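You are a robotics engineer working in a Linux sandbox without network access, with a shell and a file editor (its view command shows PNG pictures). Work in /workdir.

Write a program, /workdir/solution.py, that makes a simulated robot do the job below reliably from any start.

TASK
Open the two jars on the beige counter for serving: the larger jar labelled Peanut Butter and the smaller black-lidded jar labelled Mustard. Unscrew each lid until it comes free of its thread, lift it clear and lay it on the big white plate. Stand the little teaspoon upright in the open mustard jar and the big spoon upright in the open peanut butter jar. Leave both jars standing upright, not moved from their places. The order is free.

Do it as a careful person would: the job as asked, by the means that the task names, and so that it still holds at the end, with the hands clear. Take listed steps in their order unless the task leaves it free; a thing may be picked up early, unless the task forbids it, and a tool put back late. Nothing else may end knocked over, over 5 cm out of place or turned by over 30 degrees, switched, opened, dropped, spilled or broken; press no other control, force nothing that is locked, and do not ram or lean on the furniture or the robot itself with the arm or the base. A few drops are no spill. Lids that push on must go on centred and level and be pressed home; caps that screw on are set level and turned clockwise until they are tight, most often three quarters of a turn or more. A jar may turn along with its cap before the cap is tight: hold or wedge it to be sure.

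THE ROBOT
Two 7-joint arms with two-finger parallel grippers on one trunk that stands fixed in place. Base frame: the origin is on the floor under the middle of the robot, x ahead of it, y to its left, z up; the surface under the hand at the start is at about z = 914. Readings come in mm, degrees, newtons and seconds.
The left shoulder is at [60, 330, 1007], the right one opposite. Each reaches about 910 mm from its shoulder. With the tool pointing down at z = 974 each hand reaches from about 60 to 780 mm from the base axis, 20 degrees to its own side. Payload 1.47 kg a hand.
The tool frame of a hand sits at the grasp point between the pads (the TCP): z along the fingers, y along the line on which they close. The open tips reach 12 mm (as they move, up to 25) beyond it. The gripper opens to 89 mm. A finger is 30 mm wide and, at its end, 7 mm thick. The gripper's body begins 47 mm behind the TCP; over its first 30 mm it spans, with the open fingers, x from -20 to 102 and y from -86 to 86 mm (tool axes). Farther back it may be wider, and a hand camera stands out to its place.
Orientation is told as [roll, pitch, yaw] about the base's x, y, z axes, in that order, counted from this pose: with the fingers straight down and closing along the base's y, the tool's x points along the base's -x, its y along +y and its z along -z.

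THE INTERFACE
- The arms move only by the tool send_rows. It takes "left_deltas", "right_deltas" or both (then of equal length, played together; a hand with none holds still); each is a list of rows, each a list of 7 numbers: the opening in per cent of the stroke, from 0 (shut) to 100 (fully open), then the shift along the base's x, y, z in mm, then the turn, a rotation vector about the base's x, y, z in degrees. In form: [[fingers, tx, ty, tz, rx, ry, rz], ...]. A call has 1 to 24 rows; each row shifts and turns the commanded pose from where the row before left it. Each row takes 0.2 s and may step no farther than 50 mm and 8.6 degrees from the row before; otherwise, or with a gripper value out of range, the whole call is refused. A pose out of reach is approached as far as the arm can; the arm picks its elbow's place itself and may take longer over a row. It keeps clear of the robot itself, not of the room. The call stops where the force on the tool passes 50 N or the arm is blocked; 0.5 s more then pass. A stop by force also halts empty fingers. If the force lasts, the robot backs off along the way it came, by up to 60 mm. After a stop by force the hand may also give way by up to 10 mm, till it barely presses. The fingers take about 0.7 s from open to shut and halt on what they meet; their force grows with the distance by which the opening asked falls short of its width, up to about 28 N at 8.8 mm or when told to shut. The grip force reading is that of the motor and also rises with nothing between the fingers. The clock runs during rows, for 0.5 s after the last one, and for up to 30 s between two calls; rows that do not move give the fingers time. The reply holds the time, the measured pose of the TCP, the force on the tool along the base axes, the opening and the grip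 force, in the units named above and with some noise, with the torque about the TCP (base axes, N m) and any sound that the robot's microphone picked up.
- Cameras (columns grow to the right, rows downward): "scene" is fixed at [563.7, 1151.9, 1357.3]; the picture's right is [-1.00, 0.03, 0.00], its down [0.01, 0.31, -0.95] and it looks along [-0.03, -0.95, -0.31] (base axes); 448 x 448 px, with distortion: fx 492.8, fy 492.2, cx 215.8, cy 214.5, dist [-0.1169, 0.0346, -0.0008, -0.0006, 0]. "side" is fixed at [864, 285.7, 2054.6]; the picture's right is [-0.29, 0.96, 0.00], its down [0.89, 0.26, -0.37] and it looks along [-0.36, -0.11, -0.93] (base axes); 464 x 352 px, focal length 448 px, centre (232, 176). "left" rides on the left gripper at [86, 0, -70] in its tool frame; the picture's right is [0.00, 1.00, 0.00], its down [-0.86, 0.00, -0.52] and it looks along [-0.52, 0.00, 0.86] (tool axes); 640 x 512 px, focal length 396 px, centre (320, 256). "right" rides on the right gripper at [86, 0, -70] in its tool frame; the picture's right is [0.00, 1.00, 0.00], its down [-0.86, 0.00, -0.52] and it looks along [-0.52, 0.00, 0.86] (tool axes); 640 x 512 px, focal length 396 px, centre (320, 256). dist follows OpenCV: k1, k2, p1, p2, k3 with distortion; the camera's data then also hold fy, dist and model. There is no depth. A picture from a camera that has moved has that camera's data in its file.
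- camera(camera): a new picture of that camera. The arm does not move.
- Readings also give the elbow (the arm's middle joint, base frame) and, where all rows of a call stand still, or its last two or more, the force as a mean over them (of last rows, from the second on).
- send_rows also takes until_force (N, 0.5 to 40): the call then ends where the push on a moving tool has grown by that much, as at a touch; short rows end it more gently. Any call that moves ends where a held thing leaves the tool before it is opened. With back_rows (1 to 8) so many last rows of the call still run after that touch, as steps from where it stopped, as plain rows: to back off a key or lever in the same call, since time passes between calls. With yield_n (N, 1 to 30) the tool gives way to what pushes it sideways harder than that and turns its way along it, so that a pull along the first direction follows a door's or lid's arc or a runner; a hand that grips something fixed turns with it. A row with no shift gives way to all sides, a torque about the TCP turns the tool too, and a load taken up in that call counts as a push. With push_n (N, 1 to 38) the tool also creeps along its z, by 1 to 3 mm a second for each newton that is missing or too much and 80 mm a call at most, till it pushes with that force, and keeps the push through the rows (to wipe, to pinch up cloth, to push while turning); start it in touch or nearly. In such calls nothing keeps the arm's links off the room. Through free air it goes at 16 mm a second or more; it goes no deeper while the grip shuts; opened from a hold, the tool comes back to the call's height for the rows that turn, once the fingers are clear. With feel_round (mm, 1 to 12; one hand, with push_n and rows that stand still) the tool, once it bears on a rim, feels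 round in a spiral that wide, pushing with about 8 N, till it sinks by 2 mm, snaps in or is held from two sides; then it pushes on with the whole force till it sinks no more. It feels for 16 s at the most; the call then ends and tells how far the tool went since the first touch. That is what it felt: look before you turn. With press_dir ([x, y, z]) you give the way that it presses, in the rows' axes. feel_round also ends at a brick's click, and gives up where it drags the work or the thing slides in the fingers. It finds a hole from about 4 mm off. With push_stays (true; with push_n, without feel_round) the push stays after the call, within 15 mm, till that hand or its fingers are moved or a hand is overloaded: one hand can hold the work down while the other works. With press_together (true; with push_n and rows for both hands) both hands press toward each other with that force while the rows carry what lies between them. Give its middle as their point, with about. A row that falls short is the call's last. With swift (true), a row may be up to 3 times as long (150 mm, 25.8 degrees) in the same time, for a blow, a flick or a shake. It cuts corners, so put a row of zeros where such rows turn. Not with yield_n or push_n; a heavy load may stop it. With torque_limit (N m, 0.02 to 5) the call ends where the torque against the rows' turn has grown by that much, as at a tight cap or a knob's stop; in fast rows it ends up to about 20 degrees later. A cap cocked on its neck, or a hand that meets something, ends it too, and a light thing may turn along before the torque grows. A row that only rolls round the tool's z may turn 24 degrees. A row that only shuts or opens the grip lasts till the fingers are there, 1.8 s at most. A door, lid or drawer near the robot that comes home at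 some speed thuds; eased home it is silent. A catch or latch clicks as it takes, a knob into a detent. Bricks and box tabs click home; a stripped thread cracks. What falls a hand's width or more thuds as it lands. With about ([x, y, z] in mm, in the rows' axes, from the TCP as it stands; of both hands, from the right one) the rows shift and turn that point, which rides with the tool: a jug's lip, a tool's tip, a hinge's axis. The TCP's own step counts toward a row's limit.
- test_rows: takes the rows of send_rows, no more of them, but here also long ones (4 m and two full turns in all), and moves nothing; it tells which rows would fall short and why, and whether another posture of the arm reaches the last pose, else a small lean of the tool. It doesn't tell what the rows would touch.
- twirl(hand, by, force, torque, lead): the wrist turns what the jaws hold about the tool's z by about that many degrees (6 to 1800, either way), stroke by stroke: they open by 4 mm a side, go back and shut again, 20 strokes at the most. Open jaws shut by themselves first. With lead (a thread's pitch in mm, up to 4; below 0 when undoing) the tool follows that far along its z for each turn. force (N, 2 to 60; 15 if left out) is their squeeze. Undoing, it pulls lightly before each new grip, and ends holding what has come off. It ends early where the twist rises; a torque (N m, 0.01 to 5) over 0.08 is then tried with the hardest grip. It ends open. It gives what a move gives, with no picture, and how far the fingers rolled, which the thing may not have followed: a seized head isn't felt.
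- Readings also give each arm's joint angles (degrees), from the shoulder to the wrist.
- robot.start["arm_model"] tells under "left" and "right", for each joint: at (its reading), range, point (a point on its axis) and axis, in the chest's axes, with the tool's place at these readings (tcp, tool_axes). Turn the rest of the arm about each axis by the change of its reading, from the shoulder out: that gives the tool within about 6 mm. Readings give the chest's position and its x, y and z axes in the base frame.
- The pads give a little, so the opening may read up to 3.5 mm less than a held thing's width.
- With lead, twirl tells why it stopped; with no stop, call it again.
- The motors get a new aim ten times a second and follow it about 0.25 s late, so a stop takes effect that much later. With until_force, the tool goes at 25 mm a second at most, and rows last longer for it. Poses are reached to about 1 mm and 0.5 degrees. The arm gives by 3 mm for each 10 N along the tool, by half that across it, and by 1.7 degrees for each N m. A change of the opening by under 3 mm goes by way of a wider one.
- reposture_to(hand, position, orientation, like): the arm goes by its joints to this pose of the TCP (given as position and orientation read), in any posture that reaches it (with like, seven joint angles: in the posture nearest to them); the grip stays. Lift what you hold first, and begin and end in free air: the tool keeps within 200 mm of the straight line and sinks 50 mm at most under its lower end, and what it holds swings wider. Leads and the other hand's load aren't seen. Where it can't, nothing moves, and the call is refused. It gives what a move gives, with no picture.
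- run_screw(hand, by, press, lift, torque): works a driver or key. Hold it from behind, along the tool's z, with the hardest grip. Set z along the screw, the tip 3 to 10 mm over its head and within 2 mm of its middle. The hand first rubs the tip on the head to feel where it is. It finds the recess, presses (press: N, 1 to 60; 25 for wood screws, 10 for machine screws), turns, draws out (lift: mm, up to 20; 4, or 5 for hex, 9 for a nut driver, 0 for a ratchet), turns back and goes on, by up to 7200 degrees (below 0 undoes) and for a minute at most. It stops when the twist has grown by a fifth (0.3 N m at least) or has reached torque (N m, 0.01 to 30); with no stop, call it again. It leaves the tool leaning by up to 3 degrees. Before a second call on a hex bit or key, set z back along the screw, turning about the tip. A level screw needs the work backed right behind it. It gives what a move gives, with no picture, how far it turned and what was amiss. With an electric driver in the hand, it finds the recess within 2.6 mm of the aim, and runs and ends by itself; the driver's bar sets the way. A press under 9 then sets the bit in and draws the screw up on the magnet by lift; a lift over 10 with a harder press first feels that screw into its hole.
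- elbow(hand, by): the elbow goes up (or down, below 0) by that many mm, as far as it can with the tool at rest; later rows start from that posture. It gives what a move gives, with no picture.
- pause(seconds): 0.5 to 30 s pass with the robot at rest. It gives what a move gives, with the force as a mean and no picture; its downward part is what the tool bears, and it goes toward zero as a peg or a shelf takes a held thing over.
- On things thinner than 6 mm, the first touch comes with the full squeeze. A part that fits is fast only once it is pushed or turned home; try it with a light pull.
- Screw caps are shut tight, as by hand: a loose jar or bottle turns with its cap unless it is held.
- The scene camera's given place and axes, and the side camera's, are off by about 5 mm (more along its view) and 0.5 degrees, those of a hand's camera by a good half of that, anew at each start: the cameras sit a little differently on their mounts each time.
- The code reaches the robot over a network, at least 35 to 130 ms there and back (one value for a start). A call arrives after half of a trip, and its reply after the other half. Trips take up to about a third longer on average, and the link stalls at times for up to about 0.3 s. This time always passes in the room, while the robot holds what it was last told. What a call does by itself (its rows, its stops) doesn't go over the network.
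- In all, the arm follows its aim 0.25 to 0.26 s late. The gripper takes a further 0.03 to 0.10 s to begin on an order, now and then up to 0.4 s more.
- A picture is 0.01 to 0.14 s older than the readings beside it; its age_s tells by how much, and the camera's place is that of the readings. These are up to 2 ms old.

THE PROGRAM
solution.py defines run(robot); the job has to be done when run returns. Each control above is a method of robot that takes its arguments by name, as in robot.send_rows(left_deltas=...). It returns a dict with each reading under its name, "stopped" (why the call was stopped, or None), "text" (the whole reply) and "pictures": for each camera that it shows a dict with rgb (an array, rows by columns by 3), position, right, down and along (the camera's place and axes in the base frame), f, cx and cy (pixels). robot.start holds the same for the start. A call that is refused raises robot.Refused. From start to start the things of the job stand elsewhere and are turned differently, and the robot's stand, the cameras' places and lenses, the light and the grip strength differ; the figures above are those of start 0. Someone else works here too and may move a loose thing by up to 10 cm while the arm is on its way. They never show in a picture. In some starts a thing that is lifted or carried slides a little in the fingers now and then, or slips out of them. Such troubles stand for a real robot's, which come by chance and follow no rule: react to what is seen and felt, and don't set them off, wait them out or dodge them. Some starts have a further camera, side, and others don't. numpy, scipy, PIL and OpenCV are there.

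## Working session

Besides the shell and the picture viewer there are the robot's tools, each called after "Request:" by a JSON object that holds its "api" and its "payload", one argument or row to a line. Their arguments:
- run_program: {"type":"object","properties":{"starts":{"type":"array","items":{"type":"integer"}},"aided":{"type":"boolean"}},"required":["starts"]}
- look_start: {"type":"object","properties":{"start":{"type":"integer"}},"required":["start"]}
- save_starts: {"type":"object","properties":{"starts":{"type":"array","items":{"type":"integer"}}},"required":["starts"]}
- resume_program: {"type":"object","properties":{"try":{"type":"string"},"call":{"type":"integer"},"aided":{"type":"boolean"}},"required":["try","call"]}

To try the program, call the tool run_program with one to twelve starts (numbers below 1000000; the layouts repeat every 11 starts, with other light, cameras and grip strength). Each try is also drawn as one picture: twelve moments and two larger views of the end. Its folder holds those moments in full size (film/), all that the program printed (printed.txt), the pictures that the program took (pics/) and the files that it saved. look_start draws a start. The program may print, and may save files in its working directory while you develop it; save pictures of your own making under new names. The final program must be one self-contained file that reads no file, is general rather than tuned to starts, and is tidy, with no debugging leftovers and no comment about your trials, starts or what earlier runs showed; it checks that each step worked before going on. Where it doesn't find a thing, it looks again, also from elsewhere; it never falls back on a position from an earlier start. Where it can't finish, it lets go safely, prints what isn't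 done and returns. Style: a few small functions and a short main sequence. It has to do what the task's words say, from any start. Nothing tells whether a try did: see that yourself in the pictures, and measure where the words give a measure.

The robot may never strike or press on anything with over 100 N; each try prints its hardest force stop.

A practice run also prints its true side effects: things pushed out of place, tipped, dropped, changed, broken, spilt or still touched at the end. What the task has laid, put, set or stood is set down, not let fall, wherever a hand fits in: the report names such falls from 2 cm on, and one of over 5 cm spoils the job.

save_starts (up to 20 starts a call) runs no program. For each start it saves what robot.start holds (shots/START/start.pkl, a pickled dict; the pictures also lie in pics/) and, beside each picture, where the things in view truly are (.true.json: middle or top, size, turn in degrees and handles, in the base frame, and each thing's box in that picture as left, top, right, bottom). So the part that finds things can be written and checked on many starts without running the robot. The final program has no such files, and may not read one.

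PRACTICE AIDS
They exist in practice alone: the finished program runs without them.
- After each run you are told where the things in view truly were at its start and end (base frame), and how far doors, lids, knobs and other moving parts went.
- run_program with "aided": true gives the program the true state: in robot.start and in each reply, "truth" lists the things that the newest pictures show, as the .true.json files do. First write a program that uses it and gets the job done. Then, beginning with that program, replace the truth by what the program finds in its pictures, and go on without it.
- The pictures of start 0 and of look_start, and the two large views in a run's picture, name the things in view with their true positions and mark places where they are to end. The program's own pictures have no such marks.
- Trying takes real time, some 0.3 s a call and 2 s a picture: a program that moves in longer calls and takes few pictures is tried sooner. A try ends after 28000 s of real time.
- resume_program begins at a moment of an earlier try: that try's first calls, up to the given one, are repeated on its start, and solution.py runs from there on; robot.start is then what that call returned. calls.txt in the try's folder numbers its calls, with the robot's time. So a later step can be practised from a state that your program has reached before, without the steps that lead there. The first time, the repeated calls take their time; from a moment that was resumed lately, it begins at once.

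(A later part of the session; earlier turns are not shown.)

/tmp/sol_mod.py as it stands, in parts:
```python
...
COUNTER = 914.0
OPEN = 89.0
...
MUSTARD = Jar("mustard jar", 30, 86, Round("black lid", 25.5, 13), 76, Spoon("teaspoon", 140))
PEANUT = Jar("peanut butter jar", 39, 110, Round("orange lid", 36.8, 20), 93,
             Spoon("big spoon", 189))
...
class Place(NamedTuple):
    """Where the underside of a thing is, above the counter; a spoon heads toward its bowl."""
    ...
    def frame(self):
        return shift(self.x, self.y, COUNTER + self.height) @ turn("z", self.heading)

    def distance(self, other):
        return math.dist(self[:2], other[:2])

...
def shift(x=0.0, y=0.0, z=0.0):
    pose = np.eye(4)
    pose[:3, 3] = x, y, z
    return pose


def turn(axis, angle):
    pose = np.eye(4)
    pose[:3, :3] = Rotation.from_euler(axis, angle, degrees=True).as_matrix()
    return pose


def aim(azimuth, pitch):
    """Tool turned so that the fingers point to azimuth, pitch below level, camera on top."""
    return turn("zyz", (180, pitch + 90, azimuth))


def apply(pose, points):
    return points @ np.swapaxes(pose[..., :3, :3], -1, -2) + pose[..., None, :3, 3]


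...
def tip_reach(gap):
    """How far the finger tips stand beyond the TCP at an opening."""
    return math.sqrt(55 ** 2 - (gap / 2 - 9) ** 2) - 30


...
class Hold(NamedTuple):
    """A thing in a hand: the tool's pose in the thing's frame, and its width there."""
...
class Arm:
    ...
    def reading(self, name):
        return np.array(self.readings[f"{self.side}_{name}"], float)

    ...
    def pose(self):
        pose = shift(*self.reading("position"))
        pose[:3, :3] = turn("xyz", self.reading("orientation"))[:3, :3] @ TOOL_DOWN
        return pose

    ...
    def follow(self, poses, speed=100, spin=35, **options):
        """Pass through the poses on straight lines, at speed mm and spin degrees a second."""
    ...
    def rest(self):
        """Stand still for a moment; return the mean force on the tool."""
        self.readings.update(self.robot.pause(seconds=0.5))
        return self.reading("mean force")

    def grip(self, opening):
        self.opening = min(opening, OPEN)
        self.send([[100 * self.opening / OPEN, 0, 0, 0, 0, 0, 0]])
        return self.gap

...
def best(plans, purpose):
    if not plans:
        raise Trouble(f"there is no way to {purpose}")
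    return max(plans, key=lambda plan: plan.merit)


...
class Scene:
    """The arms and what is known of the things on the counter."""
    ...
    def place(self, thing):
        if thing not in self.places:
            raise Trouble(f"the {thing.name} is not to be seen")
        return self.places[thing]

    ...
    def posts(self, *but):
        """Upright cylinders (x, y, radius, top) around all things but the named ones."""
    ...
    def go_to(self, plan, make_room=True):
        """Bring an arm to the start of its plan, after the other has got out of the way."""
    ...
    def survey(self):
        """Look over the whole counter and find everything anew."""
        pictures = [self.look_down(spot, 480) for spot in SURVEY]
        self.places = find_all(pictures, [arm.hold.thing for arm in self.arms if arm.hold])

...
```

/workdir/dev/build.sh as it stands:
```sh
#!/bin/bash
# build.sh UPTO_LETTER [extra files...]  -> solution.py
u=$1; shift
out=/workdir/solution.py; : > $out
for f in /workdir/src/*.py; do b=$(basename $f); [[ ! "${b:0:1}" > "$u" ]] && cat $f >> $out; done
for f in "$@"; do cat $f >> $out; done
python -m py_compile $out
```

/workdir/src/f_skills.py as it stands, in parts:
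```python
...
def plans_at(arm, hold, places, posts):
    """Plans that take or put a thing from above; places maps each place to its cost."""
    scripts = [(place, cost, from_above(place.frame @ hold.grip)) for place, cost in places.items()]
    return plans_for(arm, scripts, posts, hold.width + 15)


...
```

View /tmp/m.png

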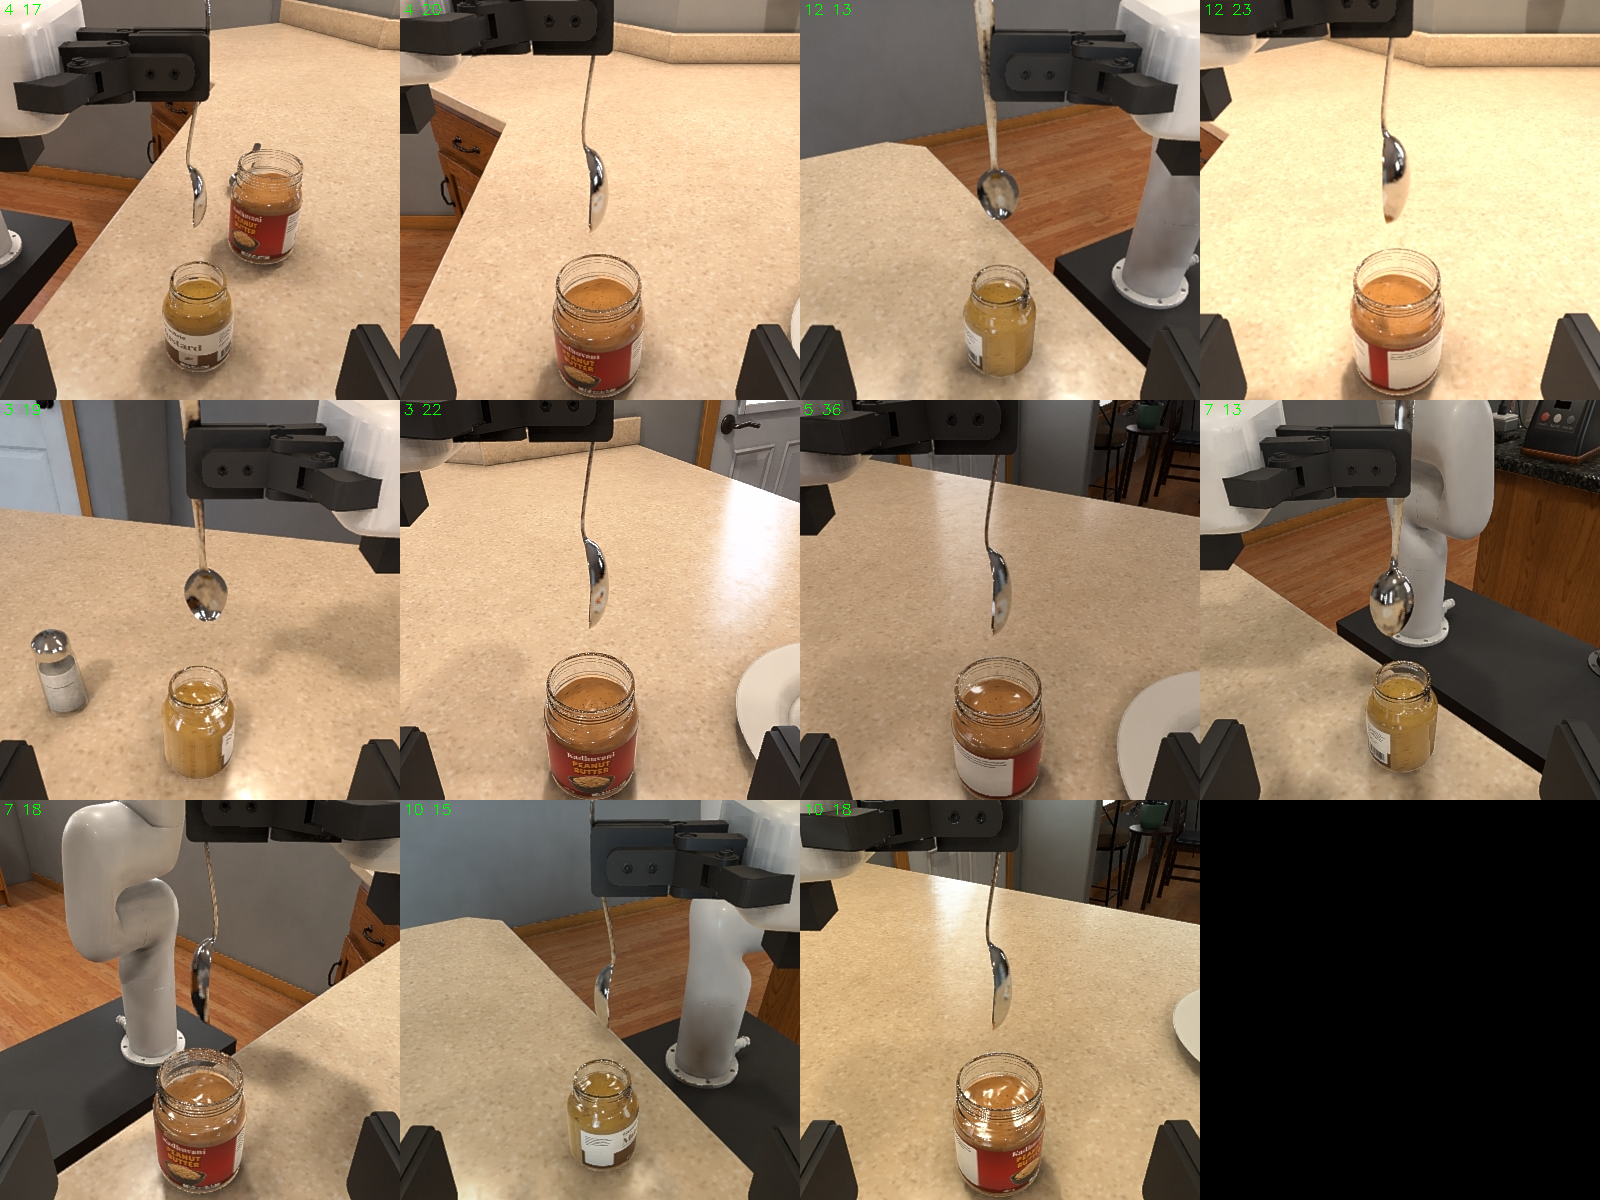

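```bash
cd /workdir; cat > dev/e3.py <<'E'
def run(robot):
    scene=Scene(robot); scene.survey(); sp=MUSTARD.spoon; rng=np.random.default_rng(int(scene.arms[0].pose[0,3]))
    variants=[(-37,0,0,0),(-37,0,1.2,0),(-37,5.3,1.2,0),(-33,0,0,0),(-33,5.3,1.2,0),(-33,0,1.2,0),(-33,4.5,1.2,-8),(-33,0,1.2,-8)]
    def hold_of(middle,beta):
        g=aim(180,90+beta)@shift(z=-tip_reach(18))
        low=apply(g,np.array([(x,0,tip_reach(18)) for x in(-15,15)]))[:,2].min()
        return Hold(sp,shift(middle,0,-low)@g,8)
    plan=best([p for arm in scene.arms for p in plans_at(arm,hold_of(-35,0),{scene.place(sp):0},scene.posts(sp))],'x'); arm=plan.arm
    scene.go_to(plan); home=scene.place(sp)
    def tr():
        o=robot.camera(camera=arm.side); t=[t for t in o['truth'] if t['name']=='teaspoon']; return t[0] if t else None
    for rep in range(2):
      for v in variants:
        middle,opening,press,beta=v
        t=tr()
        if t is None: print('lost'); return
        pl=Place(t['centre'][0]+rng.normal(0,1.2),t['centre'][1]+rng.normal(0,1.2),0,t['yaw']+rng.normal(0,1.5))
        h=hold_of(middle,beta); g=pl.frame@h.grip
        arm.opening=26; arm.follow([shift(z=40)@g,shift(z=6)@g]); arm.follow([shift(z=-4)@g],speed=20,until_force=3)
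        z0=arm.pose[2,3]-g[2,3]
        if press: arm.follow([shift(z=-press)@arm.commanded])
        g0=arm.grip(opening); F=arm.reading('wrist_force')[2]; ff=arm.reading('finger_force')
        s1=arm.follow([shift(z=130)@g],speed=70); g1=arm.gap
        s2=arm.follow([shift(z=170)@g@turn('y',-40),shift(z=130)@g],speed=150,spin=42); g2=arm.gap
        t2=tr()
        print(v,'from',t['tilt'],'z0 %.1f F %.1f ff %.0f gaps'%(z0,F,ff),g0,g1,g2,'tilt',t2 and t2['tilt'],'z %.1f'%(t2['centre'][2]-arm.pose[2,3]+g[2,3]-COUNTER) if t2 else '',(s1 or s2 or '')[:60],flush=True)
        hg=home.frame@h.grip
        arm.follow([shift(z=20)@hg]); arm.follow([shift(z=-2)@hg],speed=20,until_force=3); arm.grip(30); arm.follow([shift(z=90)@hg]); arm.grip(OPEN)
E
dev/build.sh g dev/st0.py dev/aided.py dev/trace.py dev/e3.py
```

```text
(no output)
```

Request:
{"api": "run_program", "payload": {
  "starts": [3,7,12,4],
  "aided": true
}}

```text
start 3: the program ran to its end; ended at 315 s after 217 calls; force stops 0; side effects: none; picture: runs/022_start3/film.png
truly, at the start (base frame, mm): peanut butter jar middle [547.0, 302.0, 969.0], turned -29.0 degrees; dinner plate middle [797.0, 179.0, 926.0], turned 81.0 degrees; mustard jar middle [642.0, -176.0, 957.0], turned -12.0 degrees; teaspoon middle [419.0, -318.0, 921.0], turned 35.0 degrees; spoon middle [517.0, 549.0, 923.0], turned 10.0 degrees; lid middle [642.0, -176.0, 997.0], turned -12.0 degrees; lid middle [547.0, 302.0, 1017.0], turned -29.0 degrees
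truly, at the end (base frame, mm): peanut butter jar middle [547.0, 302.0, 969.0], turned -29.0 degrees; dinner plate middle [797.0, 179.0, 926.0], turned 81.0 degrees; mustard jar middle [642.0, -176.0, 957.0], turned -12.0 degrees; teaspoon middle [420.0, -319.0, 922.0], turned 34.0 degrees; spoon middle [517.0, 549.0, 923.0], turned 10.0 degrees; lid middle [642.0, -176.0, 997.0], turned -12.0 degrees; lid middle [547.0, 302.0, 1017.0], turned -29.0 degrees; towel drawer middle [586.0, -393.0, 751.0], slid to 0.0 (shut 0.0, open 380.0); salt shaker middle [785.0, -200.0, 958.0], turned -90.0 degrees
truly, parts that move: towel drawer slides from 0 (shut) to 380 (open) mm: 0 at the start, 0 to 0 on the way, 0 at the end
(-37, 0, 0, 0) from 0 z0 0.1 F 1.2 ff 28 gaps 8.7 2.7 2.7 tilt 89 z 5.0 
(-37, 0, 1.2, 0) from 18 z0 0.4 F 5.6 ff 28 gaps 8.5 2.5 2.5 tilt 94 z 6.8 
(-37, 5.3, 1.2, 0) from 18 z0 0.0 F 4.2 ff 20 gaps 8.4 2.7 2.7 tilt 91 z 5.7 
(-33, 0, 0, 0) from 18 z0 0.2 F 2.3 ff 28 gaps 8.3 3.1 3.1 tilt 90 z 7.7 
(-33, 5.3, 1.2, 0) from 18 z0 0.2 F 2.4 ff 20 gaps 8.6 2.7 2.7 tilt 92 z 6.2 
(-33, 0, 1.2, 0) from 18 z0 0.3 F 3.0 ff 28 gaps 8.9 2.8 2.8 tilt 92 z 8.4 
(-33, 4.5, 1.2, -8) from 5 z0 0.5 F 3.7 ff 21 gaps 8.0 8.0 8.0 tilt 5 z 6.7 
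(-33, 0, 1.2, -8) from 5 z0 0.2 F 3.1 ff 28 gaps 7.9 7.9 7.9 tilt 5 z 7.3 
(-37, 0, 0, 0) from 5 z0 0.4 F 0.1 ff 28 gaps 8.8 2.9 2.9 tilt 95 z 4.7 
(-37, 0, 1.2, 0) from 18 z0 0.2 F 2.7 ff 28 gaps 9.2 3.1 3.1 tilt 88 z 6.5 
(-37, 5.3, 1.2, 0) from 13 z0 0.1 F 3.0 ff 11 gaps 8.8 8.8 8.8 tilt 13 z 7.5 
(-33, 0, 0, 0) from 13 z0 0.1 F 1.2 ff 28 gaps 8.5 8.5 8.5 tilt 14 z 7.7 
(-33, 5.3, 1.2, 0) from 13 z0 0.2 F 4.0 ff 21 gaps 8.9 8.9 8.9 tilt 12 z 7.2 
(-33, 0, 1.2, 0) from 13 z0 0.1 F 1.5 ff 28 gaps 9.1 3.1 3.1 tilt 86 z 8.5 
   STOP right stopped in row 2 (right hand): the held thing left the tool; the commanded pose is now the measured one [ 394.7 -334.9 1075.6]
(-33, 4.5, 1.2, -8) from 13 z0 0.1 F 2.6 ff 22 gaps 8.0 8.0 4.0 tilt 176 z -126.8 stopped in row 2 (right hand): the held thing left the tool;
(-33, 0, 1.2, -8) from 176 z0 0.3 F 2.9 ff 28 gaps 8.4 8.4 8.4 tilt 176 z 7.5

start 7: the program ran to its end; ended at 298 s after 217 calls; force stops 0; side effects: none; picture: runs/022_start7/film.png
truly, at the start (base frame, mm): peanut butter jar middle [399.0, 120.0, 969.0], turned 19.0 degrees; dinner plate middle [759.0, 125.0, 926.0], turned 85.0 degrees; mustard jar middle [385.0, -58.0, 957.0], turned 2.0 degrees; teaspoon middle [572.0, -247.0, 921.0], turned -25.0 degrees; spoon middle [788.0, 434.0, 923.0], turned 14.0 degrees; lid middle [385.0, -58.0, 997.0], turned 2.0 degrees; lid middle [399.0, 120.0, 1017.0], turned 19.0 degrees
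truly, at the end (base frame, mm): peanut butter jar middle [399.0, 120.0, 969.0], turned 19.0 degrees; dinner plate middle [759.0, 125.0, 926.0], turned 85.0 degrees; mustard jar middle [385.0, -58.0, 957.0], turned 2.0 degrees; teaspoon middle [577.0, -235.0, 921.0], turned -5.0 degrees; spoon middle [788.0, 434.0, 923.0], turned 14.0 degrees; lid middle [385.0, -58.0, 997.0], turned 2.0 degrees; salt shaker middle [838.0, -200.0, 958.0], turned -90.0 degrees; lid middle [399.0, 120.0, 1017.0], turned 19.0 degrees
(-37, 0, 0, 0) from 0 z0 0.0 F 1.2 ff 28 gaps 8.8 8.8 2.9 tilt 94 z 3.2 
(-37, 0, 1.2, 0) from 0 z0 0.3 F 2.9 ff 28 gaps 8.9 8.9 3.0 tilt 91 z 4.1 
(-37, 5.3, 1.2, 0) from 13 z0 0.0 F 2.8 ff 9 gaps 8.7 8.7 8.7 tilt 13 z 7.0 
(-33, 0, 0, 0) from 13 z0 0.1 F 1.1 ff 28 gaps 8.9 3.1 3.1 tilt 87 z 4.5 
(-33, 5.3, 1.2, 0) from 13 z0 0.3 F 3.1 ff 7 gaps 8.5 8.5 8.5 tilt 15 z 2.1 
(-33, 0, 1.2, 0) from 0 z0 0.4 F 2.8 ff 28 gaps 8.7 8.7 8.7 tilt 0 z 6.7 
(-33, 4.5, 1.2, -8) from 0 z0 -0.0 F 3.0 ff 9 gaps 8.1 8.1 8.1 tilt 0 z 7.3 
(-33, 0, 1.2, -8) from 0 z0 0.2 F 2.7 ff 27 gaps 7.7 7.7 7.7 tilt 1 z 6.5 
(-37, 0, 0, 0) from 0 z0 0.2 F -0.2 ff 28 gaps 8.7 8.7 8.7 tilt 5 z 7.2 
(-37, 0, 1.2, 0) from 13 z0 0.0 F 3.4 ff 28 gaps 9.0 9.0 3.0 tilt 89 z 4.3 
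(-37, 5.3, 1.2, 0) from 13 z0 0.3 F 2.9 ff 9 gaps 8.8 8.8 8.8 tilt 12 z 6.5 
(-33, 0, 0, 0) from 13 z0 0.0 F 0.2 ff 28 gaps 8.9 8.9 8.9 tilt 14 z 6.7 
(-33, 5.3, 1.2, 0) from 13 z0 0.2 F 1.8 ff 20 gaps 9.0 9.0 9.0 tilt 12 z 7.1 
(-33, 0, 1.2, 0) from 13 z0 0.2 F 3.1 ff 27 gaps 8.9 3.0 3.0 tilt 87 z 8.5 
(-33, 4.5, 1.2, -8) from 13 z0 0.1 F 1.7 ff 8 gaps 8.0 7.8 7.8 tilt 20 z 6.9 
(-33, 0, 1.2, -8) from 18 z0 -0.0 F 2.4 ff 28 gaps 7.6 2.6 2.6 tilt 91 z 8.6

start 12: the program ran to its end; ended at 309 s after 217 calls; force stops 0; side effects: none; picture: runs/022_start12/film.png
truly, at the start (base frame, mm): peanut butter jar middle [651.0, 298.0, 969.0], turned 156.0 degrees; dinner plate middle [689.0, 30.0, 926.0], turned -110.0 degrees; mustard jar middle [423.0, -221.0, 957.0], turned 7.0 degrees; teaspoon middle [565.0, -275.0, 921.0], turned 46.0 degrees; spoon middle [801.0, 497.0, 923.0], turned -90.0 degrees; lid middle [423.0, -221.0, 997.0], turned 6.0 degrees; lid middle [651.0, 298.0, 1017.0], turned 156.0 degrees
truly, at the end (base frame, mm): peanut butter jar middle [651.0, 298.0, 969.0], turned 156.0 degrees; dinner plate middle [689.0, 30.0, 926.0], turned -110.0 degrees; mustard jar middle [423.0, -221.0, 957.0], turned 7.0 degrees; teaspoon middle [572.0, -287.0, 921.0], turned 26.0 degrees; spoon middle [801.0, 497.0, 923.0], turned -90.0 degrees; lid middle [423.0, -221.0, 997.0], turned 6.0 degrees; lid middle [651.0, 298.0, 1017.0], turned 156.0 degrees; salt shaker middle [935.0, -250.0, 958.0], turned -90.0 degrees
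(-37, 0, 0, 0) from 0 z0 0.2 F -0.6 ff 28 gaps 8.8 8.8 8.8 tilt 1 z 7.3 
(-37, 0, 1.2, 0) from 13 z0 0.2 F 3.5 ff 28 gaps 8.9 8.9 8.9 tilt 13 z 6.6 
(-37, 5.3, 1.2, 0) from 13 z0 0.0 F 2.9 ff 18 gaps 8.4 7.4 7.4 tilt 33 z 5.7 
(-33, 0, 0, 0) from 18 z0 0.0 F 2.2 ff 28 gaps 7.9 3.0 3.0 tilt 92 z 7.5 
(-33, 5.3, 1.2, 0) from 18 z0 0.0 F 1.6 ff 21 gaps 8.8 2.8 2.8 tilt 92 z 6.0 
(-33, 0, 1.2, 0) from 13 z0 0.4 F 3.1 ff 29 gaps 8.7 8.7 8.7 tilt 13 z 7.4 
(-33, 4.5, 1.2, -8) from 13 z0 0.3 F 3.3 ff 22 gaps 7.9 2.8 2.8 tilt 87 z 8.0 
(-33, 0, 1.2, -8) from 18 z0 0.2 F 3.8 ff 28 gaps 7.8 3.0 3.0 tilt 91 z 5.7 
(-37, 0, 0, 0) from 18 z0 0.1 F 2.3 ff 28 gaps 7.8 7.9 2.8 tilt 93 z 6.7 
(-37, 0, 1.2, 0) from 18 z0 0.2 F 2.2 ff 27 gaps 8.7 3.0 3.0 tilt 92 z 6.3 
(-37, 5.3, 1.2, 0) from 13 z0 0.1 F 3.2 ff 19 gaps 8.5 8.5 8.5 tilt 14 z 7.8 
(-33, 0, 0, 0) from 13 z0 0.3 F 0.7 ff 28 gaps 8.8 8.8 8.8 tilt 14 z 6.8 
(-33, 5.3, 1.2, 0) from 13 z0 0.4 F 2.8 ff 20 gaps 9.0 9.0 9.0 tilt 11 z 6.2 
(-33, 0, 1.2, 0) from 13 z0 0.2 F 2.4 ff 28 gaps 8.6 8.6 8.6 tilt 12 z 6.1 
(-33, 4.5, 1.2, -8) from 13 z0 0.2 F 3.0 ff 21 gaps 7.8 2.9 2.9 tilt 87 z 6.3 
(-33, 0, 1.2, -8) from 13 z0 0.1 F 2.9 ff 28 gaps 7.9 2.8 2.8 tilt 87 z 8.4

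start 4: the program ran to its end; ended at 303 s after 218 calls; force stops 3, the hardest at 52 N; side effects: none; picture: runs/022_start4/film.png
truly, at the start (base frame, mm): peanut butter jar middle [564.0, 266.0, 969.0], turned -27.0 degrees; dinner plate middle [879.0, 240.0, 926.0], turned 161.0 degrees; mustard jar middle [533.0, 101.0, 957.0], turned -16.0 degrees; teaspoon middle [573.0, -97.0, 921.0], turned 12.0 degrees; spoon middle [521.0, 456.0, 923.0], turned -90.0 degrees; lid middle [533.0, 101.0, 997.0], turned -16.0 degrees; lid middle [564.0, 266.0, 1017.0], turned -27.0 degrees
truly, at the end (base frame, mm): peanut butter jar middle [564.0, 266.0, 969.0], turned -27.0 degrees; dinner plate middle [879.0, 240.0, 926.0], turned 161.0 degrees; mustard jar middle [533.0, 101.0, 957.0], turned -16.0 degrees; teaspoon middle [573.0, -98.0, 921.0], turned 12.0 degrees; spoon middle [521.0, 456.0, 923.0], turned -90.0 degrees; lid middle [533.0, 101.0, 997.0], turned -16.0 degrees; salt shaker middle [850.0, -35.0, 958.0], turned -90.0 degrees; utensil drawer middle [586.0, 112.0, 751.0], slid to 0.0 (shut 0.0, open 380.0); lid middle [564.0, 266.0, 1017.0], turned -27.0 degrees; towel drawer middle [586.0, -393.0, 751.0], slid to 0.0 (shut 0.0, open 380.0)
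truly, parts that move: utensil drawer slides from 0 (shut) to 380 (open) mm: 0 at the start, 0 to 0 on the way, 0 at the end; towel drawer slides from 0 (shut) to 380 (open) mm: 0 at the start, 0 to 0 on the way, 0 at the end
(-37, 0, 0, 0) from 0 z0 0.0 F 0.7 ff 28 gaps 8.9 8.9 2.7 tilt 96 z 2.6 
(-37, 0, 1.2, 0) from 18 z0 0.2 F 2.2 ff 28 gaps 8.7 2.9 2.9 tilt 91 z 5.3 
   STOP left stopped in row 3 (left hand): the held thing left the tool; the commanded pose is now the measured one [ 534.3 -105.3  958.5]
(-37, 5.3, 1.2, 0) from 18 z0 0.3 F 2.6 ff 20 gaps 8.6 11.2 5.9 tilt 0 z -121.8 stopped in row 3 (left hand): the held thing left the tool; 
(-33, 0, 0, 0) from 13 z0 0.0 F 0.9 ff 28 gaps 8.8 8.8 8.8 tilt 12 z 7.5 
(-33, 5.3, 1.2, 0) from 13 z0 0.0 F 2.0 ff 9 gaps 8.6 8.6 8.6 tilt 13 z 7.0 
(-33, 0, 1.2, 0) from 13 z0 0.2 F 2.2 ff 28 gaps 8.9 8.9 8.9 tilt 13 z 5.6 
(-33, 4.5, 1.2, -8) from 13 z0 -0.0 F 3.0 ff 22 gaps 7.8 2.7 2.7 tilt 86 z 5.0 
(-33, 0, 1.2, -8) from 13 z0 -0.1 F 3.1 ff 28 gaps 8.0 2.8 2.8 tilt 87 z 8.1 
   STOP left stopped in row 6 (left hand): the force on the tool passed its limit at 50 N (the readings are from after the stop); the commanded pose is now the measured one [ 548.4 -103.5  940.4]
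   STOP left stopped in row 6 (left hand): the force on the tool passed its limit at 50 N (the readings are from after the stop); the commanded pose is now the measured one [ 541.4 -104.5  939.2]
(-37, 0, 0, 0) from 13 z0 0.2 F 0.1 ff 28 gaps 8.8 8.8 2.7 tilt 86 z 6.4 
(-37, 0, 1.2, 0) from 13 z0 0.2 F 2.5 ff 28 gaps 8.7 8.7 3.1 tilt 86 z 7.0 
(-37, 5.3, 1.2, 0) from 18 z0 0.3 F 2.4 ff 20 gaps 8.8 3.0 3.0 tilt 92 z 6.1 
(-33, 0, 0, 0) from 18 z0 0.2 F 0.3 ff 28 gaps 8.8 8.8 2.8 tilt 91 z 5.0 
(-33, 5.3, 1.2, 0) from 0 z0 0.2 F 2.6 ff 20 gaps 8.8 8.8 8.8 tilt 4 z 7.2 
(-33, 0, 1.2, 0) from 5 z0 0.0 F 2.9 ff 28 gaps 8.7 8.7 8.7 tilt 6 z 7.5 
(-33, 4.5, 1.2, -8) from 0 z0 0.5 F 3.6 ff 22 gaps 8.2 8.2 8.2 tilt 1 z 6.9 
(-33, 0, 1.2, -8) from 0 z0 0.2 F 2.6 ff 28 gaps 8.1 8.1 8.1 tilt 3 z 6.4 
   STOP left stopped in row 6 (left hand): the force on the tool passed its limit at 52 N (the readings are from after the stop); the commanded pose is now the measured one [ 545.2 -102.9  940.8]
```

```bash
cd /workdir; cat > dev/e4.py <<'E'
def run(robot):
    scene=Scene(robot); scene.survey()
    def hold_of(sp,middle,beta):
        g=aim(180,90+beta)@shift(z=-tip_reach(18))
        low=apply(g,np.array([(x,0,tip_reach(18)) for x in(-15,15)]))[:,2].min()
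        return Hold(sp,shift(middle,0,-low)@g,8)
    for sp,name,h,w in ((MUSTARD.spoon,'teaspoon',hold_of(MUSTARD.spoon,-34,0),8.6),(PEANUT.spoon,'spoon',hold_of(PEANUT.spoon,5,0),0)):
        pl=[p for arm in scene.arms for p in plans_at(arm,h,{scene.place(sp):0},scene.posts(sp))]
        if not pl: print('no plan',name); continue
        plan=best(pl,'x'); arm=plan.arm; scene.go_to(plan)
        def tr():
            o=robot.camera(camera=arm.side); t=[t for t in o['truth'] if t['name']==name]; return t[0] if t else None
        def inhand():
            t=[t for t in arm.readings['truth'] if t['name']==name]
            if not t: return '?'
            t=t[0]; P=np.linalg.inv(arm.pose@np.linalg.inv(h.grip))
            return '%.0f,%.0f,%.0f/%d/%.0f/%.1f'%(*(apply(P,np.array([t['centre']]))[0]-(0,0,.05*sp.length)),t['tilt'],(t['yaw']+math.degrees(math.atan2(P[1,0],P[0,0]))+180)%360-180,arm.gap)
        for rep in range(2):
            t=tr()
            if t is None: print('lost'); break
            pl=Place(*t['centre'][:2],0,t['yaw']); g=pl.frame@h.grip
            if pl.distance(scene.place(sp))>5: print('MOVED',scene.place(sp),pl)
            arm.opening=26; arm.follow([shift(z=40)@g,shift(z=6)@g]); arm.follow([shift(z=-4)@g],speed=20,until_force=3)
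            if w:
                arm.grip(w+4); arm.grip(w-2.2)
            else: arm.grip(0)
            ff=[arm.reading('finger_force')]; arm.rest(); ff.append(arm.reading('finger_force'))
            out=[]
            for P in [shift(z=100)@g]+[shift(-60,0,160)@g@turn('y',0),shift(-20,30,120)@g]*5:
                s=arm.follow([P],speed=60); out.append(inhand())
                if s: break
            ff.append(arm.reading('finger_force'))
            print(name,'from',t['tilt'],'ff',np.round(ff),*[o for i,o in enumerate(out) if i in(0,len(out)-1) or o.split('/')[1:3]!=out[i-1].split('/')[1:3] or max(abs(float(a)-float(b)) for a,b in zip(o.split('/')[0].split(','),out[i-1].split('/')[0].split(',')))>1],flush=True)
            arm.follow([shift(z=25)@g]); arm.follow([shift(z=-2)@g],speed=20,until_force=3); arm.grip(30); arm.follow([shift(z=90)@g]); arm.grip(OPEN)
E
dev/build.sh g dev/st0.py dev/aided.py dev/trace.py dev/e4.py
```

```text
(no output)
```

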